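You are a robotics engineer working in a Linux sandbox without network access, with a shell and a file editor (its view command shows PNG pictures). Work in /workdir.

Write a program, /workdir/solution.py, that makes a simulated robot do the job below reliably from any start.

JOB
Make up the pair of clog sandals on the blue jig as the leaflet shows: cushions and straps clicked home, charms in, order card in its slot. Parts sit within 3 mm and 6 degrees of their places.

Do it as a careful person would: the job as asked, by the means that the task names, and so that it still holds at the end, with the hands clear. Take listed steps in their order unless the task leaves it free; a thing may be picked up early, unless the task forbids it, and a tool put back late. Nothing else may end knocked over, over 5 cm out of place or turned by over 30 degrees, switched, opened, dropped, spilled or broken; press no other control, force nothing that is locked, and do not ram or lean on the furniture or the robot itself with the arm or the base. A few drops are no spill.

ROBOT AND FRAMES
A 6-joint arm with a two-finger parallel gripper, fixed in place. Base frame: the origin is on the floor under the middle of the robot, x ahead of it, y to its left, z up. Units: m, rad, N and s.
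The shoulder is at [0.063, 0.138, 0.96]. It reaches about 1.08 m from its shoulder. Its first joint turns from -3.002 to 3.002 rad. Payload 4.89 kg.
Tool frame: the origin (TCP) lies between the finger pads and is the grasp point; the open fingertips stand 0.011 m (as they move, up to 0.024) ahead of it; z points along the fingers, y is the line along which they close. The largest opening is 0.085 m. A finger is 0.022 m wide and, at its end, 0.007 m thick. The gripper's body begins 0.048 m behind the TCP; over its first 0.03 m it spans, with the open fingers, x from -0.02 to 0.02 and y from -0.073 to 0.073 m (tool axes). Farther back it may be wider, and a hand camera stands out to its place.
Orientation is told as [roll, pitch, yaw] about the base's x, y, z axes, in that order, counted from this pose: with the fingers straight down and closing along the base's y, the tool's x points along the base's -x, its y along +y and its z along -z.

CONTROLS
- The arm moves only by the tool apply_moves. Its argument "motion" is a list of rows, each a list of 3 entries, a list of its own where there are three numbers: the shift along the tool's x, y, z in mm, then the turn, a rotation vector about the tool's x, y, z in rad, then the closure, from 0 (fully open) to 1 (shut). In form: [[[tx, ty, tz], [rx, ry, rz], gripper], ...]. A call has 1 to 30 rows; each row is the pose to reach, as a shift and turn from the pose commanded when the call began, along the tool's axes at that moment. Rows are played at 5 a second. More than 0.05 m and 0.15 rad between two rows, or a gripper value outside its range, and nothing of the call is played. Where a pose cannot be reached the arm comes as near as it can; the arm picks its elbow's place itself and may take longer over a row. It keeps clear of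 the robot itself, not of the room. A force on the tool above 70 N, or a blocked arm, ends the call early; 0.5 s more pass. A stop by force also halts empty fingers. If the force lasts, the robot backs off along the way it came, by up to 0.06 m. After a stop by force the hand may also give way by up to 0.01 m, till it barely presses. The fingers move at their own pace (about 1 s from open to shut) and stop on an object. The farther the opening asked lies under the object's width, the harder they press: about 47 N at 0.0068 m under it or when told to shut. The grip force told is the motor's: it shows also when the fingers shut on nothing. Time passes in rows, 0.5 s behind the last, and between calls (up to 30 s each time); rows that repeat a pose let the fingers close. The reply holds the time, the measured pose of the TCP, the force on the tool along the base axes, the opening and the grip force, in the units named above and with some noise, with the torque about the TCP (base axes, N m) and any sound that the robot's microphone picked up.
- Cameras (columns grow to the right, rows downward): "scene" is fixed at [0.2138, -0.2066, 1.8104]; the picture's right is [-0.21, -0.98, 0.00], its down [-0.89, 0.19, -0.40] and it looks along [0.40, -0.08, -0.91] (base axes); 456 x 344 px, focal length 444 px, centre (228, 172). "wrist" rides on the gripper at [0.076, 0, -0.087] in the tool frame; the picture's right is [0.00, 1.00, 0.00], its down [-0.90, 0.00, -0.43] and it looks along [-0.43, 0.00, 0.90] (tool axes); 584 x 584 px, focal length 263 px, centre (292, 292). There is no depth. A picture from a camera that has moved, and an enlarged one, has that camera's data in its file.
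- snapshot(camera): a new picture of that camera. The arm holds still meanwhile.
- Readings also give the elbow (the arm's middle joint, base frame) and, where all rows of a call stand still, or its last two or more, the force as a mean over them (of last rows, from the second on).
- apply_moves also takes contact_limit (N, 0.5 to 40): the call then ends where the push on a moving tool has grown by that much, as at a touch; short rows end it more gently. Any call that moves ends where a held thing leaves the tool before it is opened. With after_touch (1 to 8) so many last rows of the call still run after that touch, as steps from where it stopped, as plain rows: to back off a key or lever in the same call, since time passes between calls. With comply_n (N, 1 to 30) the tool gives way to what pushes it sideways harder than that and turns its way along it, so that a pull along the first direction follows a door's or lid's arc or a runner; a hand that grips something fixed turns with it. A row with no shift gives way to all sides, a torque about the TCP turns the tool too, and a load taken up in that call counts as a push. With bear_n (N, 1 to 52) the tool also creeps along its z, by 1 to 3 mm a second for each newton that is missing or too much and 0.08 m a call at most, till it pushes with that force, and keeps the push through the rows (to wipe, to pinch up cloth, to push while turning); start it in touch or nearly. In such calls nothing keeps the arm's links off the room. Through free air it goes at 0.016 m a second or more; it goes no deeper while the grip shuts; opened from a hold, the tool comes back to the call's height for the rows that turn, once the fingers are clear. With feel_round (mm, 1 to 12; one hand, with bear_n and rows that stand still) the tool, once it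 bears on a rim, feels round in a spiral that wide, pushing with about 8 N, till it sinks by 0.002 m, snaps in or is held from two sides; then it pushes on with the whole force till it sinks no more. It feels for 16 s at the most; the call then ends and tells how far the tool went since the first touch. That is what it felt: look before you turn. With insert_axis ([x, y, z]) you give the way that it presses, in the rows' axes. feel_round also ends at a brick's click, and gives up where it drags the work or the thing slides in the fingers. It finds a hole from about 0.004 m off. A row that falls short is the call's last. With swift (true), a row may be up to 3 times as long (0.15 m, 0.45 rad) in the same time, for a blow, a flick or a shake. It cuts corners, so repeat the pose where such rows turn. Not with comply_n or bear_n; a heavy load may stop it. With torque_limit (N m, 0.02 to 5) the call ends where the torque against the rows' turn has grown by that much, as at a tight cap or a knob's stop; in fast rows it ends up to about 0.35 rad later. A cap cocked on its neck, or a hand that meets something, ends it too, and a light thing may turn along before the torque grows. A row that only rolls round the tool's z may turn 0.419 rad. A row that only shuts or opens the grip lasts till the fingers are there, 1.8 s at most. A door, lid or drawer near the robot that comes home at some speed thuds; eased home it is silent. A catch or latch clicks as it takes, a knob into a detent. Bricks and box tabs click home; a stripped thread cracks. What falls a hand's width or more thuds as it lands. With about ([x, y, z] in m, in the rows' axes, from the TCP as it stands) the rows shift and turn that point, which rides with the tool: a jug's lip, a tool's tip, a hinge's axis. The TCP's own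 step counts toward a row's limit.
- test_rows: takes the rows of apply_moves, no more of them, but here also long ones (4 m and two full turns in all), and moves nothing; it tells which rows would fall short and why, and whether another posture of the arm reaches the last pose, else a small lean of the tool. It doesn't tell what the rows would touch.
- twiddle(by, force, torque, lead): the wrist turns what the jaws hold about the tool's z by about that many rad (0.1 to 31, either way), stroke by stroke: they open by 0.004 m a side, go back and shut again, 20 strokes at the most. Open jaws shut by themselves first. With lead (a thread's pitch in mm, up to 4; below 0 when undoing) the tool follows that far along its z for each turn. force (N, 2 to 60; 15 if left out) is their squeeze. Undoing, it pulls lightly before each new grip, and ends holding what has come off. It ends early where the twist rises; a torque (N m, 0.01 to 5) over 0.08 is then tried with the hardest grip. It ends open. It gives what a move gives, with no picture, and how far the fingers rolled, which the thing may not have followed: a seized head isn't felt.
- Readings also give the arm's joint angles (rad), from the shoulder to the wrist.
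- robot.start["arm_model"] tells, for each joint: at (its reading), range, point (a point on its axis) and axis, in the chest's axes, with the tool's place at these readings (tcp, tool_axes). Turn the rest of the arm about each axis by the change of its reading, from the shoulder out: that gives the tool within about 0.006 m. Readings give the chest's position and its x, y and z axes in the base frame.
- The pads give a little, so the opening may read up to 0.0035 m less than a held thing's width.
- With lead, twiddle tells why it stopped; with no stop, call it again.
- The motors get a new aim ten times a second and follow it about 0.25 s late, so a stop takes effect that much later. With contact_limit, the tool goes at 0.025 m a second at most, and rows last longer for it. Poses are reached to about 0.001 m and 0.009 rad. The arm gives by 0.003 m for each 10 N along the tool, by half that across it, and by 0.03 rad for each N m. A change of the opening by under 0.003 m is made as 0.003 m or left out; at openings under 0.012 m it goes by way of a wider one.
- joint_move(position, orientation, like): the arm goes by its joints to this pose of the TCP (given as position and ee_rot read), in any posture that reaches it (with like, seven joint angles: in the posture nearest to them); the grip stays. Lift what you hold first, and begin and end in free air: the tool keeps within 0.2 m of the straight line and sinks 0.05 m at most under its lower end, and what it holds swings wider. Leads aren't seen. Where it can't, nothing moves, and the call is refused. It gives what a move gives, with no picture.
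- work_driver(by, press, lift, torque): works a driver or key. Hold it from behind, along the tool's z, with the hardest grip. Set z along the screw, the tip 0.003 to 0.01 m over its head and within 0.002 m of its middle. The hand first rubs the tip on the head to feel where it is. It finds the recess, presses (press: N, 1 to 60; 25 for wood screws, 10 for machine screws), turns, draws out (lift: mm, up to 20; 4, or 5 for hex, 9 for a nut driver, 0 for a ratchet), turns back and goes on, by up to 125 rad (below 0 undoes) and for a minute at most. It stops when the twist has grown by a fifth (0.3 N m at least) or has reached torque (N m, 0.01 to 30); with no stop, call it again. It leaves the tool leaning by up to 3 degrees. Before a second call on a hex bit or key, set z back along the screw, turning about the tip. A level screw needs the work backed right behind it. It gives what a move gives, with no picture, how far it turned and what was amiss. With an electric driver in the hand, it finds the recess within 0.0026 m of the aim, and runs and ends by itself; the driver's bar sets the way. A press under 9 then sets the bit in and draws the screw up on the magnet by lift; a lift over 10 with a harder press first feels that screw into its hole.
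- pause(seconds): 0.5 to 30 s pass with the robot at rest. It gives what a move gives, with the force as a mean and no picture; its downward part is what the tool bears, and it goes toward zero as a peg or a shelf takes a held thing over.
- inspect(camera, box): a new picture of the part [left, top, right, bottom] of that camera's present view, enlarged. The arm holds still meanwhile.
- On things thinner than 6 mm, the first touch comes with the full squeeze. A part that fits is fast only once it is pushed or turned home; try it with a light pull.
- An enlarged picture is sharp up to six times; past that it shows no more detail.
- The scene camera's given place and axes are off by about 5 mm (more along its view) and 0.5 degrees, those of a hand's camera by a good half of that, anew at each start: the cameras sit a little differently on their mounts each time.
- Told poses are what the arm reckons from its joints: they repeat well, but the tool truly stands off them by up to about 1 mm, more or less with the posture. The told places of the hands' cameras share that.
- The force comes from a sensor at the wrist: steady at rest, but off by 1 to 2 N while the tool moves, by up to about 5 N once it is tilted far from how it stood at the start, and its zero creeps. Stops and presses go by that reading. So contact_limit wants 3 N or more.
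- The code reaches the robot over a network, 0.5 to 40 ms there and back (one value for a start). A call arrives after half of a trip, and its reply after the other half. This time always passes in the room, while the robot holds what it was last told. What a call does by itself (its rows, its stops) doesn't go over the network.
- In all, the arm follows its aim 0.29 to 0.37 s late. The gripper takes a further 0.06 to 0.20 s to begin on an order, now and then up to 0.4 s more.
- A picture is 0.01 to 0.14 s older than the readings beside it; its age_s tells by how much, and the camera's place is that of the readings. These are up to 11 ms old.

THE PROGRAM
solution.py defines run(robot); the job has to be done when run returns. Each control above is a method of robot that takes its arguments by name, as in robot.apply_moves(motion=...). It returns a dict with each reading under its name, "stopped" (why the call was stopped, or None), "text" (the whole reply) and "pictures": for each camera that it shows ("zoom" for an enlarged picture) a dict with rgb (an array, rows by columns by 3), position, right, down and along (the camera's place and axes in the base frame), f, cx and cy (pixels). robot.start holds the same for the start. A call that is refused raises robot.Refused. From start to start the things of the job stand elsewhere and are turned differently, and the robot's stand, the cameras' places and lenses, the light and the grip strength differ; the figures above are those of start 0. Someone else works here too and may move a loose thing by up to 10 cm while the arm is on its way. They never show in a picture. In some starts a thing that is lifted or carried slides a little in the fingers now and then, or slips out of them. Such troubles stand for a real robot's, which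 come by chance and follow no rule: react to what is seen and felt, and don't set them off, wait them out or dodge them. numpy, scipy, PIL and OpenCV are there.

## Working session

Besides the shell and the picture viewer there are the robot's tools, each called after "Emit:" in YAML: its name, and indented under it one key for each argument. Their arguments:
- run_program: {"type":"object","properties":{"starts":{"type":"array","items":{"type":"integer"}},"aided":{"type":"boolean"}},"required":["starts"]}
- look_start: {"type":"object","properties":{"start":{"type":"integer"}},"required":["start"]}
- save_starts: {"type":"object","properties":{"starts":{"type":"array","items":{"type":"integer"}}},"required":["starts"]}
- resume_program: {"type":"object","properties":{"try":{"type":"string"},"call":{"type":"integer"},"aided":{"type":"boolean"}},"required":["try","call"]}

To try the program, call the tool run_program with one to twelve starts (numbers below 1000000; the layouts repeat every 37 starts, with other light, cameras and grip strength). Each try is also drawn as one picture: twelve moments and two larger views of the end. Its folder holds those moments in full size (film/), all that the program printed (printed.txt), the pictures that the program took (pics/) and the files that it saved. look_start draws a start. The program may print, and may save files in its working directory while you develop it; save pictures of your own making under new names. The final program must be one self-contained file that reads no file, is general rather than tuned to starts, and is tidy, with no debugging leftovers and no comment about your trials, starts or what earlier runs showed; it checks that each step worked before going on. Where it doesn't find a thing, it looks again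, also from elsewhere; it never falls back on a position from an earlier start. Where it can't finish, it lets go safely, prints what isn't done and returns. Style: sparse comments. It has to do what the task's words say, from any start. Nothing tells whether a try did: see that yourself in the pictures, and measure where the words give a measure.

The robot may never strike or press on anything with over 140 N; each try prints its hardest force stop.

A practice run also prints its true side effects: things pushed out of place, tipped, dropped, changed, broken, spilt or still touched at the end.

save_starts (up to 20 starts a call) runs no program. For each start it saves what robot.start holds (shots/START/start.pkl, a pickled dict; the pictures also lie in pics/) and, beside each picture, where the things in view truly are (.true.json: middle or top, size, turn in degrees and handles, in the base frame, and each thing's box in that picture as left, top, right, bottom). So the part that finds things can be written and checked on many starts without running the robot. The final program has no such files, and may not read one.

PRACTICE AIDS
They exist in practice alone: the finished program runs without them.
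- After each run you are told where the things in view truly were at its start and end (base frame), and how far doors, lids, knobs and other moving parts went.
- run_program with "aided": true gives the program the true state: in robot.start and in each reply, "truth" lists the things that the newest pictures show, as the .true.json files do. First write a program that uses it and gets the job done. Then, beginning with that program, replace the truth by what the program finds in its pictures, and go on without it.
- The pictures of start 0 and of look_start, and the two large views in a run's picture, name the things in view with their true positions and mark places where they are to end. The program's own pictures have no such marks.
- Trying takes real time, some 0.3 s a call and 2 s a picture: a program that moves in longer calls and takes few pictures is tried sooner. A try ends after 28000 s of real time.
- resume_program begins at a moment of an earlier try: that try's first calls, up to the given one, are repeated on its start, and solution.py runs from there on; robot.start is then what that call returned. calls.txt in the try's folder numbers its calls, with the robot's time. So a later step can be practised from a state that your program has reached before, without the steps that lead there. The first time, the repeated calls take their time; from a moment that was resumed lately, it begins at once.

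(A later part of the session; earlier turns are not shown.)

```bash
cd /workdir; cat dev/scene.py dev/parts.py
```

```text
from vision import *
from scipy.optimize import linprog

# For each paint, against the board: mean brightness, redness and yellowness (as logarithms), their spreads,
# and how redness follows brightness and yellowness follows both.
COLOURS = {
    BLACK: (-0.98, -0.07, -0.21, 0.185, 0.03, 0.032, -0.04, -0.06, 0.96),
    BROWN: (-0.51, 0.12, -0.06, 0.224, 0.044, 0.044, -0.19, -0.27, 1.27),
    TAN: (-0.31, 0.19, 0.27, 0.138, 0.022, 0.053, -0.02, -0.08, 1),
    CREAM: (0.29, -0.09, -0.16, 0.109, 0.024, 0.021, -0.01, -0.02, 0.27),
    RED: (-0.71, 0.67, -0.02, 0.345, 0.155, 0.077, -0.17, -0.29, -0.21),
    LEATHER: (-0.92, 0.29, 0.23, 0.379, 0.069, 0.088, -0.2, -0.23, 1.38),
    WHITE: (0.33, -0.14, -0.26, 0.164, 0.021, 0.024, -0.07, -0.1, 0.8),
    YELLOW: (0, 0, 0.52, 0.151, 0.027, 0.157, -0.1, -1.07, 4.38),
    GOLD: (-0.41, 0.07, 0.57, 0.384, 0.051, 0.151, -0.24, -0.82, 1.98),
    STEEL: (-0.7, -0.02, -0.09, 0.667, 0.053, 0.051, -0.06, -0.06, 1.98),
    KHAKI: (-0.18, -0.02, 0.09, 0.264, 0.046, 0.05, -0.24, -0.23, 0.25),
    SHADE: (-0.34, 0, -0.01, 0.302, 0.025, 0.031, -0.15, -0.27, 0.99),
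    BLUE: (-0.36, -0.22, -0.44, 0.138, 0.023, 0.024, 0.04, 0.06, 0.57),
    PINE: (0.01, -0.01, -0.01, 0.162, 0.018, 0.028, -0.07, -0.11, 0.89),
    OAK: (-0.14, 0.08, 0.04, 0.204, 0.026, 0.048, -0.16, -0.29, 1.45),
    GREY: (0.26, -0.16, -0.28, 0.124, 0.013, 0.019, -0.01, -0.02, 0.01),
    FLOOR: (-0.5, -0.01, -0.03, 0.174, 0.025, 0.034, -0.06, -0.11, 0.88)}
MAP_CORNER, MAP_SIZE = np.array([-420.0, -800.0]), (1000, 1560)
JIG, LEAFLET = jig_shape(False), leaflet_shape()


def tints(view):
    log = np.log(cv2.GaussianBlur(view.rgb.astype(np.float32), (0, 0), 1.0) + 8)
    return np.stack([log.mean(2), log[..., 0] - log[..., 1], log[..., 1] - log[..., 2]])


def likeness(tint, paint):
    light, red, yellow, s_light, s_red, s_yellow, red_by_light, yellow_by_light, yellow_by_red = COLOURS[paint]
    a = tint[0] - light
    b = tint[1] - red - red_by_light * a
    c = tint[2] - yellow - yellow_by_light * a - yellow_by_red * b
    t = 1 / (1 + ((a / s_light) ** 2 + (b / s_red) ** 2 + (c / s_yellow) ** 2) / 5)
    return (t * t) ** 2 / (s_light * s_red * s_yellow)


def stamp(heights, shape, T):
    """Raise a height map of 1 mm cells to the shape's upper side."""
    triangles = apply(T, shape.triangles) - np.r_[MAP_CORNER, 0]
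    normals = unit(shape.normals @ T[:3, :3].T)
    for t, n in zip(triangles[normals[:, 2] > 0.02], normals[normals[:, 2] > 0.02]):
        x0, y0 = np.maximum(np.floor(t.min(0)[:2]), 0).astype(int)
        x1, y1 = np.minimum(np.ceil(t.max(0)[:2]) + 1, heights.shape).astype(int)
        if x1 > x0 and y1 > y0:
            inside = np.zeros((x1 - x0, y1 - y0), np.uint8)
            cv2.fillConvexPoly(inside, np.int32((t[:, 1::-1] - [y0, x0]) * 16), 1, 8, 4)
            x, y = np.ogrid[x0:x1, y0:y1]
            z = np.clip(t[0, 2] - (n[0] * (x - t[0, 0]) + n[1] * (y - t[0, 1])) / n[2], t[:, 2].min(), t[:, 2].max())
            np.maximum(heights[x0:x1, y0:y1], z, out=heights[x0:x1, y0:y1], where=inside > 0, casting='unsafe')
    return heights


def height_at(heights, points):
    x, y = (np.clip(np.rint(points[..., i] - MAP_CORNER[i]), 0, heights.shape[i] - 1).astype(int) for i in (0, 1))
    return heights[x, y]


class Thing:
    def __init__(self, kind, T, score=0.0):
        self.kind, self.T, self.score = kind, T, score

    @property
    def middle(self):
        return apply(self.T, self.kind.middle)

    def points(self):
        return apply(self.T, self.kind.shape.vertices)


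class Scene:
    """What stands on the bench, in the jig's frame: fixed things, parts already fitted, and loose parts."""

    def __init__(self):
        self.fixed, self.fitted, self.loose, self.phantoms = [], [], [], []
        self.bare = np.full(MAP_SIZE, -200, np.float32)
        self.board, self.richness = None, 1.0
        for shape in bench_shapes() + [JIG_KIND.shape]:
            self.fix(shape, np.eye(4))

    def fix(self, shape, T):
        self.fixed.append((shape, T))
        stamp(self.bare, shape, T)
        self.set_fitted(self.fitted)

    def set_fitted(self, things):
        self.fitted, self.ground = things, self.bare.copy()
        for thing in things:
            stamp(self.ground, thing.kind.shape, thing.T)

    def backdrop(self, view):
        """The paint that each pixel would show with no loose part about."""
        paints = np.full(view.rgb.shape[:2], FLOOR, np.uint8)
        for shape, T in self.fixed + [(thing.kind.shape, thing.T) for thing in self.fitted]:
            draw(paints, shape, T, view)
        for shape, T in view.blockers:
            draw(paints, shape, T, view, paint=OTHER)
        return paints

    def learn_light(self, views):
        pairs = [(tints(view), self.backdrop(view)) for view in views]
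        self.board, table = (np.median(np.concatenate([tint[:, paints == paint] for tint, paints in pairs], 1), 1)
                             for paint in (PINE, GREY))
        self.richness = float(np.clip(np.linalg.norm((self.board - table)[1:]) / 0.32, 0.6, 1.5))

    def weigh(self, view):
        """Give the view, for each paint, the log odds that a pixel shows it rather than the backdrop."""
        paints = self.backdrop(view)
        tint = (tints(view) - self.board[:, None, None]) / np.float32([1, self.richness, self.richness])[:, None, None]
        known = np.isin(paints, (PINE, GREY, BLUE))
        if known.mean() > 0.2:
            usual = np.array([COLOURS.get(paint, [0])[0] for paint in range(OTHER + 1)])
            tint[0] -= 0.7 * np.percentile(tint[0][known] - usual[paints[known]], 60)
        like = {paint: likeness(tint, paint) for paint in COLOURS}
        anything = sum(like[paint] for paint in range(BLUE)) / BLUE
        backdrop, blur = np.zeros_like(anything), np.ones((5, 5), np.uint8)
        for paint in np.unique(paints):
            near = cv2.dilate(np.uint8(paints == paint), blur) > 0
            np.maximum(backdrop, like[paint] if paint != OTHER else anything * 4, out=backdrop, where=near)
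        rest = 0.85 * backdrop + 0.15 * anything + 0.5
        view.odds = [np.clip(np.log((like[paint] + 0.1) / rest), -3, 3) for paint in range(BLUE)]
        for odds in view.odds:
            odds[paints == OTHER] = np.minimum(odds[paints == OTHER], 0)
        view.searchable = (cv2.dilate(np.uint8(paints != FLOOR), np.ones((25, 25), np.uint8)) > 0) & (paints != OTHER)
        return view

    def gaps(self, kind, T):
        """The part's surface points and their heights over what is fixed under them."""
        points = apply(T, kind.dust)
        under = np.min([height_at(self.ground, points + d) for d in (EX, -EX, EY, -EY)], 0)
        return points, points[:, 2] - np.maximum(under, TABLE)

    def rest(self, kind, T):
        return pose(T[:3, 3] - EZ * self.gaps(kind, T)[1].min(), T[:3, :3])

    def lay(self, kind, T):
        """Where the part comes to rest from T under its own weight."""
        for _ in range(5):
            points, gaps = self.gaps(kind, T)
            centre = apply(T, kind.shape.centroid)
            arms = points - centre
            near = gaps < gaps.min() + 0.12 * kind.size
            rows = np.c_[np.ones(len(arms)), arms[:, 1], -arms[:, 0]][near]
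            dz, rx, ry = linprog([1, 0, 0], -rows, gaps[near], bounds=[(None, None), (-0.1, 0.1), (-0.1, 0.1)]).x
            T = pose(centre + dz * EZ, turn([rx, ry, 0])) @ pose(-centre) @ T
            if np.hypot(rx, ry) < 0.01:
                break
        return T

    def neighbours(self, kind, T):
        middle = apply(T, kind.middle)
        return [(thing.kind.shape, thing.T) for thing in self.loose + self.fitted if thing.T is not T
                and np.linalg.norm(thing.middle - middle) < (thing.kind.size + kind.size) / 2 + 15]

    def guesses(self, kind, view, pixel, reach, count=3):
        """The poses whose silhouettes match the picture best near that pixel."""
        spot = view.on_plane(pixel, 10)
        spot = view.on_plane(pixel, 10 + max(height_at(self.ground, spot), TABLE))
        zoom = min(1.0, np.clip(55 / kind.size, 0.55, 1.6) / view.scale(spot))
        half = np.abs(view.project(spot + 0.5 * kind.size * np.r_[np.eye(3), -np.eye(3)]) - pixel).max() * 1.15
        side, pad = int(2 * half * zoom) + 2, int(reach * zoom) + 1
        corner = pixel - side / 2 / zoom
        warp = np.float32([[zoom, 0, 0], [0, zoom, 0]])
        warp[:, 2] = (0.5 - corner) * zoom - 0.5 + pad

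        def cut(image, outside):
            return cv2.warpAffine(cv2.GaussianBlur(image, (0, 0), 0.6 / zoom), warp, (side + 2 * pad,) * 2, borderValue=outside)

        odds = [cut(view.odds[kind.paints[0]], -0.3), cut(np.max([view.odds[paint] for paint in kind.paints[1:] or kind.paints], 0), -0.3)]
        field = [0.5 * cv2.GaussianBlur(layer, (0, 0), 0.8) for layer in edge_field(cut(view.tone, 0))]
        found = []
        for R in kind.lies:
            T = pose(spot - R @ kind.middle, R)
            canvas = draw(np.full((side, side), OTHER, np.uint8), kind.shape, T, view, corner, zoom)
            masks = [np.float32(canvas == kind.paints[0]), np.float32(np.isin(canvas, kind.paints[1:]))]
            outline = outline_field(np.float32(canvas != OTHER))
            score = cv2.matchTemplate(np.dstack(odds + field), np.dstack(masks + [12 * e for e in outline]), cv2.TM_CCORR)
            _, best, _, at = cv2.minMaxLoc(score)
            found.append((best, R, pixel + (np.array(at) - pad) / zoom))
        poses = []
        for _, R, at in sorted(found, key=lambda f: -f[0]):
            if len(poses) < count and all(angle(R[:, 2], P[:3, 2]) > 25 or (not kind.small and angle(R[:, 1], P[:3, 1]) > 25) for P in poses):
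                middle = spot
                for _ in range(3):
                    T = self.rest(kind, pose(middle - R @ kind.middle, R))
                    middle = view.on_plane(at, apply(T, kind.middle)[2])
                poses.append(pose(middle - R @ kind.middle, R))
        return poses

    def judge(self, kind, T, views, others):
        """How well a pose explains the pictures, by its edges and its colours; 1 is about perfect."""
        edges, seen = agreement(kind.shape, T, views, 200, self.fixed[2:7] + others)
        colour = []
        for view in views:
            scale = view.scale(T[:3, 3])
            pixels = view.project(apply(T, kind.shape.vertices))
            low = np.maximum(pixels.min(0) - 8 * scale, 0).astype(int)
            high = np.minimum(pixels.max(0) + 8 * scale, view.rgb.shape[1::-1]).astype(int)
            window = np.s_[low[1]:high[1], low[0]:high[0]]
            canvas = np.full(np.maximum(high - low, 0)[::-1], FLOOR, np.uint8)
            if canvas.size == 0:
                continue
            for shape, To in others:
                draw(canvas, shape, To, view, low, paint=OTHER)
            draw(canvas, kind.shape, T, view, low)
            away = cv2.distanceTransform(np.uint8(canvas >= FLOOR), cv2.DIST_L2, 3)
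            ring = (canvas == FLOOR) & (away > max(1.5, 0.7 * scale)) & (away < 7 * scale)
            total = area = 0
            for paint in kind.paints:
                signs, weight = np.tanh(view.odds[paint][window] / 2), 4 if kind is DAISY and paint != WHITE else 1
                total, area = total + weight * signs[canvas == paint].sum(), area + weight * (canvas == paint).sum()
            total -= (np.max([view.odds[paint][window][ring] for paint in (kind.paints if kind.small else kind.telling)], 0) > 1.5).sum()
            colour.append(total / max(area, 1))
        return 0.7 * edges + 0.4 * np.mean(colour or [0]) - 0.5 * max(0, 0.3 - seen)

    def settle(self, kind, T, views, reaches=None):
        """A part near that pose, fitted to those of the pictures that show it; one at rest is preferred."""
        views = [view for view in views if view.contains(view.project(apply(T, kind.middle)), 8)]
        if not views:
            return Thing(kind, T, -1)
        others, reaches = self.neighbours(kind, T), reaches or kind.reaches

        def fit(T, reaches, height, tilt):
            spread = np.array([10, 10, height, tilt, tilt, 0.5])
            return refine(kind.shape, T, views, reaches, spread, 200, self.fixed[2:7] + others).T

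        free = fit(T, reaches, *((6, 0.3) if len(views) > 1 else (1, 0.1)))
        afloat = np.clip(abs(self.gaps(kind, free)[1].min()) - 3, 0, 15) * (kind is not CARD)
        found = [Thing(kind, free, self.judge(kind, free, views, others) - 0.04 - 0.02 * afloat)]
        if found[0].score < 0.25:
            return found[0]
        middle, tried = apply(free, kind.middle), []
        for R in kind.stances(free[:3, :3]) + [free[:3, :3]] * (not kind.small):
            T = self.lay(kind, pose(middle - R @ kind.middle, R))
            if all(angle(T[2, :3], P[2, :3]) > 2 for P in tried):
                tried.append(T)
                T = fit(self.lay(kind, fit(T, reaches[-3:-1], 0.05, 0.003)), reaches[-1:], 0.2, 0.005)
                found.append(Thing(kind, T, self.judge(kind, T, views, others)))
        return max(found, key=lambda thing: thing.score)

    def identify(self, kind, view, pixel, reach, views):
        poses = self.guesses(kind, view, pixel, reach, 4 if kind.small else 3)
        if kind is DAISY:
            poses += [T @ spin(EZ, 22.5) for T in poses]
        return max((self.settle(kind, T, views) for T in poses), key=lambda thing: thing.score)

    def seeds(self, kind, view):
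        """Patches of the kind's paints that no known part explains: middle pixel and size."""
        mask = np.uint8((np.max([view.odds[paint] for paint in kind.telling], 0) > 1.2) & view.searchable)
        known = np.zeros_like(mask)
        for thing in self.loose:
            draw(known, thing.kind.shape, thing.T, view, paint=1)
        scale = view.scale(view.on_plane(np.array(mask.shape) / 2, 0))
        grow = np.ones((2 * int(2.5 * scale) + 1,) * 2, np.uint8)
        mask = cv2.morphologyEx(mask, cv2.MORPH_OPEN, np.ones((max(2, int(1.5 * scale)),) * 2)) & (1 - cv2.dilate(known, grow))
        _, _, stats, _ = cv2.connectedComponentsWithStats(cv2.morphologyEx(mask, cv2.MORPH_CLOSE, grow))
        return [(s[:2] + s[2:4] / 2, s[2:4].max() / scale, s[4] / scale ** 2, scale) for s in stats[1:] if s[4] > kind.least * scale ** 2]

    def missing(self, kind):
        return kind.count - sum(thing.kind is kind for thing in self.loose + self.fitted)

    def admit(self, thing):
        """Take a find as a loose part, unless it is a known one or has proved false before."""
        def same(other):
            return other.kind.small == thing.kind.small and np.linalg.norm(other.middle - thing.middle) < (12 if thing.kind.small else 20)

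        refuted = sum(other.kind is thing.kind and same(other) for other in self.phantoms)
        known = self.loose + [other for other in self.fitted if other.kind is thing.kind]
        if any(map(same, known)) or refuted > (thing.score > SURE):
            return False
        self.loose.append(thing)
        return True

    def review(self, views):
        """Bring the loose parts up to date with these pictures."""
        for thing in list(self.loose):
            hiding = self.fixed[2:] + self.neighbours(thing.kind, thing.T)
            showing = [view for view in views if agreement(thing.kind.shape, thing.T, [view], 100, hiding)[1] > 0.45]
            if showing:
                found = self.settle(thing.kind, thing.T, showing)
                if found.score < (SURE + LIKELY) / 2:
                    self.loose.remove(thing)
                elif np.linalg.norm(found.middle - thing.middle) > 2:
                    thing.T = found.T
        self.search(views)

    def search(self, views, kinds=KINDS):
        """Add the loose parts that show in these pictures."""
        doubtful = []
        for kind in kinds:
            tried = []
            if kind is CARD and self.missing(CARD):
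                doubtful.append(self.settle(CARD, pose([147, -200, 3]), views))
                if doubtful[-1].score > SURE:
                    self.admit(doubtful.pop())
            while self.missing(kind) > 0:
                seeds = [(view, *seed) for view in views for seed in self.seeds(kind, view)]
                seeds = [s for s in seeds if not any(s[0] is v and np.linalg.norm(s[1] - p) < 3 for v, p in tried)]
                seeds.sort(key=lambda s: -min(s[3], 6 * kind.least) * (1.5 - np.abs(s[1] / len(s[0].rgb) * 2 - 1).max()))
                for view, pixel, extent, area, scale in seeds[:14 - len(tried)]:
                    tried.append((view, pixel))
                    best = self.identify(kind, view, pixel, (abs(kind.size - extent) / 2 + 4) * scale, views)
                    if best.score > SURE and self.admit(best):
                        break
                    doubtful.append(best)
                else:
                    break
        for thing in sorted(doubtful, key=lambda thing: -thing.score):
            if thing.score > LIKELY and self.missing(thing.kind) > 0:
                self.admit(thing)


SURE, LIKELY = 0.68, 0.42


def edge_field(tone):
    """Edge strength, levelled off, times the cosine and sine of twice the edge's direction."""
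    root = np.sqrt(np.maximum(tone, 0))
    dx, dy = (cv2.Sobel(root, cv2.CV_32F, *d, scale=1 / 8) for d in ((1, 0), (0, 1)))
    xx, yy, xy = ((a * b).sum(2) for a, b in ((dx, dx), (dy, dy), (dx, dy)))
    norm = xx + yy + 0.03 ** 2
    return [(xx - yy) / norm, 2 * xy / norm]


def outline_field(mask):
    dx, dy = (cv2.Sobel(mask, cv2.CV_32F, *d, scale=1 / 8) for d in ((1, 0), (0, 1)))
    norm = np.sqrt(dx * dx + dy * dy) + 1e-6
    return [(dx * dx - dy * dy) / norm, 2 * dx * dy / norm]


def find_leaflet(view):
    """The leaflet's stand, from the pattern of its twelve pictures."""
    face = pose(-3 * EZ) @ spin(EY, -60)
    cells = [(x, y, 0) for x in (40, 128, 215) for y in (-150, -50, 50, 150)]
    dark = np.concatenate([np.add(cells, d) for d in ((0, 0, 0), (-12, 0, 0), (0, -22, 0), (0, 22, 0))])
    light = np.concatenate([np.add(cells, d) for d in ((-24, -40, 0), (-24, 40, 0), (24, -42, 0), (24, 42, 0))])
    grey = cv2.GaussianBlur(view.rgb.mean(2).astype(np.float32), (0, 0), 1.5)
    x, y = np.meshgrid(np.arange(180, 290, 5), np.arange(-130, 131, 5))
    shifts = level(np.c_[x.ravel(), y.ravel()], 0)
    best = []
    for yaw in range(-16, 17, 2):
        a, b = (sample(grey, view.project(shifts[:, None] + apply(spin(EZ, yaw) @ face, p))) for p in (light, dark))
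        score = np.tanh((a - b) / 40).mean(1)
        best.append((score.max(), pose(shifts[score.argmax()]) @ spin(EZ, yaw)))
    score, T = max(best, key=lambda b: b[0])
    return refine(LEAFLET, T, [view], (6, 4), np.array([4, 4, 1e-3, 1e-4, 1e-4, 0.02])).T if score > 0.4 else None
from models import *


def leaning(axis, degrees, count):
    """Directions at that angle from the axis, evenly round it."""
    across = unit(np.cross(axis, [0.0, 1.0, 0.0] if abs(axis[1]) < 0.9 else EX))
    return [turn(axis * 2 * np.pi * i / count) @ turn(across * np.radians(degrees)) @ axis for i in range(count)]


def tipped(R, up):
    """R turned the shortest way so that its own direction `up` points up."""
    axis = np.cross(R @ up, EZ)
    return turn(unit(axis if np.linalg.norm(axis) > 1e-6 else EX) * np.radians(angle(R @ up, EZ))) @ R


class Kind:
    """A kind of part: its shape, the paints that betray it, and the ways up in which it can lie on a flat top."""

    def __init__(self, name, shape, count, paints, ups, lean=0):
        self.name, self.shape, self.count, self.paints, self.ups = name, shape, count, paints, unit(ups)
        low, high = shape.vertices.min(0), shape.vertices.max(0)
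        self.middle, self.size = (low + high) / 2, np.linalg.norm(high - low)
        self.small, self.large = self.size < 40, self.size > 150
        self.dust = shape.dust(2 if self.small else 6 if self.large else 3)
        self.telling = (YELLOW, GOLD) if self.small else paints[:1]
        self.least = 8 if self.small else 2000 if self.large else 60
        self.reaches = (2.5, 1.5, 1) if self.small else (12, 8, 5, 3, 2, 1.2) if self.large else (5, 3, 2, 1.2)
        yaws = 12 if self.small else 90 if self.large else 30
        ups = list(self.ups) + (leaning(self.ups[0], lean, 4) if lean else [])
        self.lies = [turn(EZ * 2 * np.pi * i / yaws) @ tipped(np.eye(3), up) for up in ups for i in range(yaws)]

    def stances(self, R):
        """The ways of lying on a flat top that come near this orientation."""
        ups = self.ups
        if self.small:
            ups = ups @ turn(-EZ * np.arctan2(R[2, 1], R[2, 0]))
        elif self.name.endswith('strap'):
            ups = np.r_[ups, [-EX]]
        return [tipped(R, up) for up in ups if angle(R @ up, EZ) < 38]


def charm_ups(*tilts):
    return [turn(EY * np.radians(tilt)) @ EZ for tilt in tilts]


TIP = Kind('heel tip', tip_shape(), 2, (BLACK, STEEL), [EZ, -EX, (0, 1, -0.65), (0, -1, -0.65)], 15)
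HEEL = Kind('heel', heel_shape(), 2, (BROWN,), [EZ, -EX, EY], 15)
LEFT_SOLE = Kind('left sole', sole_shape(1), 1, (TAN,), [EZ])
RIGHT_SOLE = Kind('right sole', sole_shape(-1), 1, (TAN,), [EZ])
CUSHION = Kind('cushion', cushion_shape(), 2, (CREAM,), [EZ], 20)
TOE_STRAP = Kind('toe strap', strap_shape(TOE_ARCH, 15, 9.7, (-13.5, 13.5), RED), 2, (RED, BLACK), [EX, EZ, -EZ], 18)
INSTEP_STRAP = Kind('instep strap', strap_shape(INSTEP_ARCH, 12, 7.65, (0,), LEATHER), 2, (LEATHER, BLACK), [EX, EZ, -EZ], 18)
DAISY = Kind('daisy', daisy_shape(), 4, (WHITE, YELLOW, GOLD), charm_ups(0, 43, 90, 160, 180))
STUD = Kind('stud', stud_shape(), 2, (GOLD,), charm_ups(0, 48, 90, 160, 180))
CARD = Kind('order card', card_shape(), 1, (KHAKI,), [EX])
JIG_KIND = Kind('jig', jig_shape(True), 1, (BLUE,), [EZ])
KINDS = [LEFT_SOLE, RIGHT_SOLE, TOE_STRAP, TIP, CUSHION, HEEL, INSTEP_STRAP, CARD, DAISY, STUD]
```

```bash
cd /workdir; ls runs/016_start4; grep -n -E "==|felt|lowered|TROUBLE|AUDIT" runs/016_start4/log.txt | cut -c1-260 | head -90
```

```text
calls.txt
film
film.png
log.txt
pics
printed.txt
shots.pkl
solution.py
text.txt
4:c35 == left heel tip 1
17:c53    lowered [0.4 -0.3 4.4] short 0 [0.1 -0.1 0.5] stopped in row 4: the force on the tool changed by as much a
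18:c54    lowered [0.7 -0.3 4.0] short 0 [0.2 -0.1 0.2] stopped in row 5: the force on the tool changed by as much a
19:c55    felt  stopped in row 3: it sank and bears again, or is held from two sides; the commanded pose is now the measured one
20:c55    lowered [1.3 -1.4 -0.8] short 0 [-0.7 -1.1 6.7] stopped in row 3: it sank and bears again, or is held from t
23:c58 == right heel tip 1
36:c75    lowered [0.3 0.1 4.3] short 0 [0.6 0.1 0.4] stopped in row 4: the force on the tool changed by as much a
37:c76    lowered [0.2 0.0 4.1] short 0 [0.4 -0.1 0.1] stopped in row 4: the force on the tool changed by as much a
38:c77    felt  stopped in row 3: it sank and bears again, or is held from two sides; the commanded pose is now the measured one
39:c77    lowered [-1.6 2.0 -0.8] short 0 [0.3 -1.6 7.0] stopped in row 3: it sank and bears again, or is held from t
44:c84 TROUBLE the heel tip does not sit in its place
47:c90 == right heel tip 2
60:c106    lowered [0.4 -0.3 4.0] short 0 [0.8 -0.1 -0.1] stopped in row 4: the force on the tool changed by as much a
61:c107    lowered [0.3 -0.5 3.6] short 0 [0.3 -0.0 0.4] stopped in row 4: the force on the tool changed by as much a
62:c108    felt  stopped in row 3: it sank and bears again, or is held from two sides; the commanded pose is now the measured one
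63:c108    lowered [-1.8 0.4 -1.1] short 0 [0.6 -0.8 6.8] stopped in row 3: it sank and bears again, or is held from t
68:c115 TROUBLE the heel tip does not sit in its place
71:c121 == right heel tip 3
84:c137    lowered [-0.3 0.3 4.0] short 0 [0.2 -0.2 0.2] stopped in row 4: the force on the tool changed by as much a
85:c138    lowered [-0.0 -0.0 3.9] short 0 [0.8 0.1 1.6] stopped in row 4: the force on the tool changed by as much a
86:c139    felt  stopped in row 3: it sank and bears again, or is held from two sides; the commanded pose is now the measured one
87:c139    lowered [-2.4 1.0 -1.1] short 0 [0.3 -1.3 7.3] stopped in row 3: it sank and bears again, or is held from t
92:c146 == left heel 1
105:c164    lowered [-0.1 0.0 36.1] short 0 [-0.2 -0.1 0.8] stopped in row 4: the force on the tool changed by as much a
106:c165    lowered [0.3 0.4 34.9] short 0 [0.5 -0.2 -0.6] stopped in row 5: the force on the tool changed by as much a
107:c166    felt  stopped in row 3: it sank and bears again, or is held from two sides; the commanded pose is now the measured one
108:c166    lowered [2.0 -0.5 24.9] short 0 [-0.8 -0.9 6.0] stopped in row 3: it sank and bears again, or is held from t
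117:c175    lowered [-0.1 -0.4 36.1] short 2.36 [0.3 -0.1 0.4] stopped in row 4: the force on the tool changed by as much a
118:c176    lowered [0.2 -0.4 35.8] short 2.36 [0.8 -0.2 0.9] stopped in row 5: the force on the tool changed by as much a
119:c177    felt  stopped in row 3: it sank and bears again, or is held from two sides; the commanded pose is now the measured one
120:c177    lowered [1.1 0.4 -0.9] short 2.36 [-0.4 -0.4 5.0] stopped in row 3: it sank and bears again, or is held from t
125:c181 == right heel 1
138:c197    lowered [0.0 -0.3 36.0] short 0 [0.5 0.1 0.8] stopped in row 4: the force on the tool changed by as much a
139:c198    lowered [1.1 0.3 30.7] short 0 [-0.2 -0.4 -0.1] stopped in row 7: the force on the tool changed by as much a
140:c199    felt  stopped in row 3: it sank and bears again, or is held from two sides; the commanded pose is now the measured one
141:c199    lowered [-1.0 0.6 25.8] short 0 [1.2 1.4 7.2] stopped in row 3: it sank and bears again, or is held from t
144:c202 TROUBLE the heel is held too awkwardly
150:c214 == right heel 2
163:c233    lowered [0.0 -0.2 39.5] short 0 [0.3 -0.3 -0.6] stopped in row 3: the force on the tool changed by as much a
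164:c234    lowered [-1.0 -0.4 39.4] short 0 [0.6 -0.1 1.0] stopped in row 5: the force on the tool changed by as much a
165:c235    felt  None
166:c235    lowered [-1.0 -2.1 39.1] short 0 [-0.6 0.2 7.6] 
173:c245    lowered [0.2 -0.0 40.7] short 1.12 [-0.7 0.1 0.7] stopped in row 3: the force on the tool changed by as much a
174:c246    lowered [0.6 -0.1 40.5] short 1.12 [-0.3 0.1 -0.2] stopped in row 5: the force on the tool changed by as much a
175:c247    felt  None
176:c247    lowered [-1.3 -0.8 40.7] short 1.12 [-0.2 -0.4 7.6] 
188:c263    lowered [-0.7 -0.0 38.6] short 1.90 [-0.1 0.1 -0.3] stopped in row 3: the force on the tool changed by as much a
189:c264    lowered [-1.9 -0.7 38.2] short 1.90 [-0.2 0.1 0.9] stopped in row 5: the force on the tool changed by as much a
190:c265    felt  stopped in row 3: it sank and bears again, or is held from two sides; the commanded pose is now the measured one
191:c265    lowered [-1.1 2.1 4.2] short 1.90 [0.8 -0.1 5.5] stopped in row 3: it sank and bears again, or is held from t
196:c272 TROUBLE the heel does not sit in its place
199:c278 == right heel 3
202:c306 == right heel 4
205:c311 TROUBLE the heel is not where it was seen
208:c317 == right heel 5
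209:c317 TROUBLE there is no place to look from
212:c323 == right heel 6
215:c351 == right heel 7
218:c355 TROUBLE the heel is not where it was seen
221:c361 == right heel 8
224:c389 == right heel 9
227:c393 TROUBLE the heel is not where it was seen
230:c399 == right heel 10
233:c427 == right heel 11
236:c455 == right heel 12
241:c484 AUDIT left heel tip [-0.7 -0.5 -0.6] yaw -0.00 tilt 0
242:c484 AUDIT right heel tip [-2.7 -22.6 5.4] yaw 2.00 tilt 10
243:c484 AUDIT left heel [-0.7 -0.5 -0.1] yaw 1.00 tilt 0
244:c484 AUDIT right heel [21.4 7.1 21.9] yaw -27.00 tilt 70
245:c484 AUDIT left sole [-19.5 144.9 -14.1] yaw -0.00 tilt 0
246:c484 AUDIT right sole [-3.1 -138.1 -14.1] yaw -10.00 tilt 0
247:c484 AUDIT left cushion [-75.5 326.2 -54.6] yaw 125.00 tilt 0
248:c484 AUDIT right cushion [64.5 -396.7 -57.6] yaw 166.00 tilt 15
249:c484 AUDIT left toe strap [26.7 242.1 -30.8] yaw 106.00 tilt 90
250:c484 AUDIT right toe strap [26.8 348.1 -30.8] yaw 106.00 tilt 90
251:c484 AUDIT left instep strap unseen
252:c484 AUDIT right instep strap unseen
253:c484 AUDIT left daisy 1 [102.3 126.1 -57.3] yaw 39.00 tilt 0
254:c484 AUDIT left daisy 2 [102.4 153.1 -57.3] yaw 39.00 tilt 0
255:c484 AUDIT right daisy 1 [102.5 232.1 -57.3] yaw 39.00 tilt 0
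256:c484 AUDIT right daisy 2 [102.5 259.1 -57.3] yaw 39.00 tilt 0
257:c484 AUDIT left stud [177.3 203.5 -77.1] yaw -76.00 tilt 0
258:c484 AUDIT right stud [177.5 323.1 -77.1] yaw -76.00 tilt 0
259:c484 AUDIT order card [10.5 -199.8 -14.6] yaw -90.00 tilt 7
```

```bash
cd /workdir; for s in 1 5; do echo "--- $s"; grep -E "==|felt|TROUBLE|AUDIT|lowered" runs/016_start$s/log.txt | awk '/felt/{getline n; print n; next} /lowered/{next} {print}' | cut -c1-110; done; sed -n 36,46p runs/016_start4/log.txt | cut -c1-200; sed -n 138,165p runs/016_start4/log.txt | cut -c1-200
```

```text
--- 1
c35 == left heel tip 1
c54    lowered [1.1 -1.2 -0.7] short 0 [0.1 -0.6 8.1] stopped in row 3: it sank and bears again, or is held fr
c57 == right heel tip 1
c76    lowered [-2.5 0.8 -1.0] short 0 [-0.1 -1.0 7.7] stopped in row 3: it sank and bears again, or is held f
c79 == left heel 1
c99    lowered [1.8 0.6 15.7] short 0 [-0.9 -1.9 6.9] stopped in row 3: it sank and bears again, or is held fr
c111    lowered [0.6 -0.0 9.0] short 2.25 [-0.2 -0.6 4.3] stopped in row 3: it sank and bears again, or is hel
c117 TROUBLE the heel is held too awkwardly
c129 == left heel 2
c147    lowered [2.2 -2.0 16.2] short 0 [-0.7 -0.3 6.4] stopped in row 3: it sank and bears again, or is held 
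c159    lowered [-0.7 1.4 20.0] short 0.29 [-0.1 0.7 5.4] stopped in row 3: it sank and bears again, or is hel
c170    lowered [1.0 -0.6 -0.8] short 2.20 [0.3 -0.5 6.6] 
c178 == right heel 1
c199 == left sole 1
c219    lowered [-5.9 1.3 -0.9] short 0 [-0.6 -0.5 7.2] stopped in row 3: it sank and bears again, or is held 
c226 == right sole 1
c244    lowered [-1.7 -0.1 -0.7] short 0 [-1.3 0.3 6.4] stopped in row 3: it sank and bears again, or is held 
c251 == left cushion 1
c281 == right cushion 1
c310 == left toe strap 1
c329    lowered [-0.5 3.1 1.4] short 0 [-2.3 -0.7 7.3] stopped in row 3: it sank and bears again, or is held f
c340 == right toe strap 1
c359    lowered [1.8 2.8 0.9] short 0 [1.0 -2.5 8.4] stopped in row 3: it sank and bears again, or is held fro
c366 TROUBLE the toe strap does not sit in its place
c372 == right toe strap 2
c391    lowered [-0.5 -2.0 9.6] short 0 [-0.9 -1.2 8.5] 
c401    lowered [0.8 -1.5 1.0] short 0 [-1.2 -0.9 7.3] stopped in row 3: it sank and bears again, or is held f
c408 TROUBLE the toe strap does not sit in its place
c414 == right toe strap 3
c433    lowered [1.1 -0.6 1.1] short 0 [-0.1 -1.8 7.4] stopped in row 3: it sank and bears again, or is held f
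c444 == left instep strap 1
c458 == left instep strap 2
c476    lowered [-1.6 -1.1 1.1] short 0 [-0.7 -1.0 7.7] stopped in row 3: it sank and bears again, or is held 
c486 == right instep strap 1
c503    lowered [0.1 -1.6 0.9] short 1.73 [-2.3 -1.2 7.5] stopped in row 3: it sank and bears again, or is hel
c513 == left daisy 1 1
c533    lowered [-0.2 2.4 -0.2] short 0 [-0.4 -1.2 8.6] stopped in row 3: it sank and bears again, or is held 
c536 == left daisy 2 1
c553 == left daisy 2 2
c564 TROUBLE the fingers did not get hold of the daisy
c570 == left daisy 2 3
c591 == right daisy 1 1
c610    lowered [1.1 0.9 -0.2] short 0.29 [-1.1 -1.5 8.7] stopped in row 3: it sank and bears again, or is hel
c613 == right daisy 2 1
c634    lowered [-2.4 -0.3 -0.0] short 0.07 [-0.7 -0.9 8.8] stopped in row 3: it sank and bears again, or is h
c637 == left stud 1
c660    lowered [-2.3 -0.4 -0.1] short 0.29 [-1.4 -1.0 8.9] stopped in row 3: it sank and bears again, or is h
c663 == right stud 1
c684    lowered [-0.1 2.1 -0.7] short 0 [-0.5 -1.8 8.8] stopped in row 3: it sank and bears again, or is held 
c687 == order card 1
c705    lowered [0.9 0.6 -1.2] short 0 [-0.1 -1.3 8.5] stopped in row 3: it sank and bears again, or is held f
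c712 TROUBLE the order card does not sit in its place
c718 == order card 2
c739    lowered [0.4 -3.3 0.8] short 0 [-1.5 -2.0 8.9] stopped in row 3: it sank and bears again, or is held f
c744 AUDIT left heel tip [-0.8 -0.8 -0.6] yaw -0.00 tilt 0
c744 AUDIT right heel tip [0.3 0.4 -0.6] yaw -0.00 tilt 0
c744 AUDIT left heel [-1.5 -1.5 -0.1] yaw 1.00 tilt 0
c744 AUDIT right heel [-0.4 1.2 -0.1] yaw -0.00 tilt 0
c744 AUDIT left sole [-1.2 1.4 -0.1] yaw 1.00 tilt 0
c744 AUDIT right sole [-0.1 -2.2 -0.1] yaw -1.00 tilt 0
c744 AUDIT left cushion [-0.8 -0.8 0.4] yaw 1.00 tilt 0
c744 AUDIT right cushion [1.1 1.2 0.4] yaw -2.00 tilt 0
c744 AUDIT left toe strap [-1.8 2.3 0.2] yaw 1.00 tilt 0
c744 AUDIT right toe strap [-2.0 108.3 0.2] yaw 1.00 tilt 0
c744 AUDIT left instep strap unseen
c744 AUDIT right instep strap unseen
c744 AUDIT left daisy 1 [-2.4 2.2 0.7] yaw -89.00 tilt 0
c744 AUDIT left daisy 2 [-1.1 2.3 0.7] yaw -130.00 tilt 0
c744 AUDIT right daisy 1 [-0.6 -2.8 0.7] yaw 89.00 tilt 0
c744 AUDIT right daisy 2 [-0.6 -2.7 0.7] yaw 180.00 tilt 0
c744 AUDIT left stud [-1.7 1.3 -0.1] yaw 31.00 tilt 0
c744 AUDIT right stud [-0.6 -0.8 -0.1] yaw -134.00 tilt 0
c744 AUDIT order card [1.0 0.7 -1.6] yaw -90.00 tilt 3
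--- 5
c35 == left heel tip 1
c54    lowered [2.1 5.0 3.0] short 0 [-0.6 -0.9 7.5] 
c65    lowered [-2.0 -0.8 -1.2] short 0 [0.2 -1.1 7.7] stopped in row 3: it sank and bears again, or is held f
c68 == right heel tip 1
c86    lowered [-2.0 0.7 -0.8] short 0 [0.0 -1.6 7.4] stopped in row 3: it sank and bears again, or is held fr
c93 TROUBLE the heel tip does not sit in its place
c99 == right heel tip 2
c120    lowered [-3.0 2.0 -0.9] short 0 [0.1 -0.6 7.5] stopped in row 3: it sank and bears again, or is held f
c127 TROUBLE the heel tip does not sit in its place
c133 == right heel tip 3
c155 == left heel 1
c174    lowered [3.0 -1.4 -0.9] short 0 [1.7 -0.5 5.0] stopped in row 3: it sank and bears again, or is held f
c178 == right heel 1
c195    lowered [0.6 0.5 26.0] short 0 [-0.2 1.1 5.8] stopped in row 3: it sank and bears again, or is held fr
c211 == left sole 1
c230 == right sole 1
c247    lowered [-3.3 -0.1 -0.7] short 0 [-0.5 -0.8 6.7] stopped in row 3: it sank and bears again, or is held
c250 == left cushion 1
c274 TROUBLE the cushion does not sit in its place
c280 == left cushion 2
c298    lowered [4.9 1.5 -0.9] short 0 [1.1 -0.5 8.2] stopped in row 3: it sank and bears again, or is held fr
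c316 TROUBLE the cushion does not sit in its place
c322 == left cushion 3
c342    lowered [0.6 -1.1 -0.6] short 0 [1.0 -0.3 8.5] stopped in row 3: it sank and bears again, or is held f
c352 == right cushion 1
c375 TROUBLE the cushion does not sit in its place
c381 == right cushion 2
c399    lowered [3.8 -3.1 -2.1] short 0 [0.4 -0.8 8.3] 
c406 TROUBLE the cushion does not sit in its place
c412 == right cushion 3
c431    lowered [-0.7 10.9 -3.9] short 0 [0.5 0.0 7.9] 
c438 TROUBLE the cushion does not sit in its place
c444 == right cushion 4
c481 TROUBLE the cushion does not sit in its place
c487 == right cushion 5
c514 TROUBLE the cushion does not sit in its place
c520 == right cushion 6
c539    lowered [0.4 -0.6 -0.2] short 1.18 [0.1 -0.7 8.0] stopped in row 3: it sank and bears again, or is hel
c551 == left toe strap 1
c573    lowered [-0.4 -1.4 1.2] short 0 [-1.5 -1.7 6.3] stopped in row 3: it sank and bears again, or is held 
c584 == right toe strap 1
c605    lowered [2.4 -0.4 9.8] short 0 [0.1 -0.6 8.1] 
c616    lowered [0.3 2.3 1.0] short 0 [-0.3 -0.7 7.1] stopped in row 3: it sank and bears again, or is held fr
c623 TROUBLE the toe strap does not sit in its place
c629 == right toe strap 2
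c647    lowered [2.1 3.5 1.0] short 0 [-0.6 -0.8 7.3] stopped in row 3: it sank and bears again, or is held fr
c654 TROUBLE the toe strap does not sit in its place
c660 == right toe strap 3
c677    lowered [-1.0 2.8 1.2] short 0 [-0.4 -0.9 7.4] stopped in row 3: it sank and bears again, or is held f
c684 TROUBLE the toe strap does not sit in its place
c690 == right toe strap 4
c709    lowered [-1.2 3.0 1.1] short 0 [-0.3 -0.7 7.1] stopped in row 3: it sank and bears again, or is held f
c716 TROUBLE the toe strap does not sit in its place
c722 == right toe strap 5
c742    lowered [1.5 3.0 1.2] short 0 [-0.7 -0.7 7.1] stopped in row 3: it sank and bears again, or is held fr
c760 TROUBLE the toe strap does not sit in its place
c766 == right toe strap 6
c784    lowered [0.9 0.0 1.1] short 0 [-0.1 -0.3 6.7] stopped in row 3: it sank and bears again, or is held fr
c795 == left instep strap 1
c809 == left instep strap 2
c838 == right instep strap 1
c853 == right instep strap 2
c870    lowered [-1.2 -1.8 1.1] short 0 [-0.7 -0.4 6.2] stopped in row 3: it sank and bears again, or is held 
c880 == left daisy 1 1
c901    lowered [-1.1 0.1 -0.1] short 0.12 [-0.9 -0.4 6.2] stopped in row 3: it sank and bears again, or is he
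c904 == left daisy 2 1
c925    lowered [1.4 -0.0 -0.6] short 0 [-0.8 0.2 6.6] stopped in row 3: it sank and bears again, or is held f
c928 == right daisy 1 1
c956 == right daisy 2 1
c987 == left stud 1
c1007    lowered [-1.2 2.6 -0.6] short 0.20 [-0.6 -0.2 6.0] stopped in row 3: it sank and bears again, or is h
c1010 == right stud 1
c1035 == order card 1
c1053    lowered [-2.2 0.6 -1.4] short 0 [-0.2 -0.7 5.8] stopped in row 3: it sank and bears again, or is held
c1058 AUDIT left heel tip [-0.6 -1.7 -0.7] yaw 2.06 tilt 0
c1058 AUDIT right heel tip [-0.8 1.0 -0.7] yaw 0.06 tilt 0
c1058 AUDIT left heel [0.1 -1.0 -0.2] yaw 0.06 tilt 0
c1058 AUDIT right heel [-0.1 1.7 -0.2] yaw 2.06 tilt 0
c1058 AUDIT left sole [-1.1 0.6 -0.2] yaw 0.06 tilt 0
c1058 AUDIT right sole [-0.5 0.5 -0.2] yaw 1.06 tilt 0
c1058 AUDIT left cushion [-0.6 -1.7 0.3] yaw 0.06 tilt 0
c1058 AUDIT right cushion [-0.0 1.7 0.3] yaw 181.06 tilt 0
c1058 AUDIT left toe strap [-1.6 0.2 0.1] yaw 0.06 tilt 0
c1058 AUDIT right toe strap [-1.8 106.2 0.1] yaw 0.06 tilt 0
c1058 AUDIT left instep strap unseen
c1058 AUDIT right instep strap unseen
c1058 AUDIT left daisy 1 [-0.9 0.1 0.7] yaw -89.94 tilt 0
c1058 AUDIT left daisy 2 [-0.9 0.2 0.7] yaw -88.94 tilt 0
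c1058 AUDIT right daisy 1 [-1.0 1.5 0.7] yaw 90.06 tilt 0
c1058 AUDIT right daisy 2 [-1.0 1.6 0.7] yaw -43.94 tilt 0
c1058 AUDIT left stud [-1.6 0.5 -0.1] yaw 41.06 tilt 0
c1058 AUDIT right stud [-1.0 0.6 -0.1] yaw -106.94 tilt 0
c1058 AUDIT order card [-0.2 0.0 -1.7] yaw -89.94 tilt 0
c75    lowered [0.3 0.1 4.3] short 0 [0.6 0.1 0.4] stopped in row 4: the force on the tool changed by as much a
c76    lowered [0.2 0.0 4.1] short 0 [0.4 -0.1 0.1] stopped in row 4: the force on the tool changed by as much a
c77    felt  stopped in row 3: it sank and bears again, or is held from two sides; the commanded pose is now the measured one
c77    lowered [-1.6 2.0 -0.8] short 0 [0.3 -1.6 7.0] stopped in row 3: it sank and bears again, or is held from t
c80 refit heel tip 0.51 0.93 [0.0 0.2] -0.31 -> [-98.2 -57.3] -0.28
c80    shot 11 refit heel tip 0.51
c84    shot 12 sits heel tip 0.79
c84 sits? 0.79 2.47 0.46 [0.0 2.3 -0.3]
c84 TROUBLE the heel tip does not sit in its place
c90    shot 13 round left sole 0.93 right sole 0.93
c90 missing []
c197    lowered [0.0 -0.3 36.0] short 0 [0.5 0.1 0.8] stopped in row 4: the force on the tool changed by as much a
c198    lowered [1.1 0.3 30.7] short 0 [-0.2 -0.4 -0.1] stopped in row 7: the force on the tool changed by as much a
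c199    felt  stopped in row 3: it sank and bears again, or is held from two sides; the commanded pose is now the measured one
c199    lowered [-1.0 0.6 25.8] short 0 [1.2 1.4 7.2] stopped in row 3: it sank and bears again, or is held from t
c202 in hand 0.50 0.92 [-0.3 -0.1 -8.9] [0.0 19.0 -0.1]
c202    shot 40 in hand heel 0.92
c202 TROUBLE the heel is held too awkwardly
c206 in hand 0.89 0.89 [-0.1 -0.0 0.1] [0.0 0.1 0.0]
c206    shot 41 in hand heel 0.89
c207 set down [0.1 0.1 5.3]
c214    shot 42 round left sole 0.93 right sole 0.93
c214 missing []
c214 == right heel 2
c218    shot 43 examine heel 0.88
c218 examined heel 0.88 [-39.4 -304.6 0.2]r[0.0 -0.0 0.3] tilt 0.01 moved [-0.1 0.2 0.1]
c218 plan direct cost 0.41 w 54.80 gap 6.00 short 0.00 slants 0.01 0.00 place [-98.7 -56.0 23.0]r[-0.0 -0.0 -0.3]
c220    shot 44 hover heel 0.95
c220 hover 0.95 [-0.0 -0.2 -0.0] [0.0 0.1 0.0]
c222 gripped 56.00 of 54.80 force 39.80 [0.3 -0.1 0.4] None [0.6 -0.3 0.5]
c225 in hand 0.90 0.90 [0.3 0.3 -0.2] [0.0 0.3 0.4]
c225    shot 45 in hand heel 0.90
c226 refit heel tip 0.33 0.31 [-0.0 0.3] 0.02 -> [-98.7 -55.7] -0.33
c226    shot 46 refit heel tip 0.33
c226    inject [-1.7 1.1 0.0]
c232    landed 4 [0.1 0.1 1.2] [0.1 0.1 0.1]
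c233    lowered [0.0 -0.2 39.5] short 0 [0.3 -0.3 -0.6] stopped in row 3: the force on the tool changed by as much a
c234    lowered [-1.0 -0.4 39.4] short 0 [0.6 -0.1 1.0] stopped in row 5: the force on the tool changed by as much a
c235    felt  None
```

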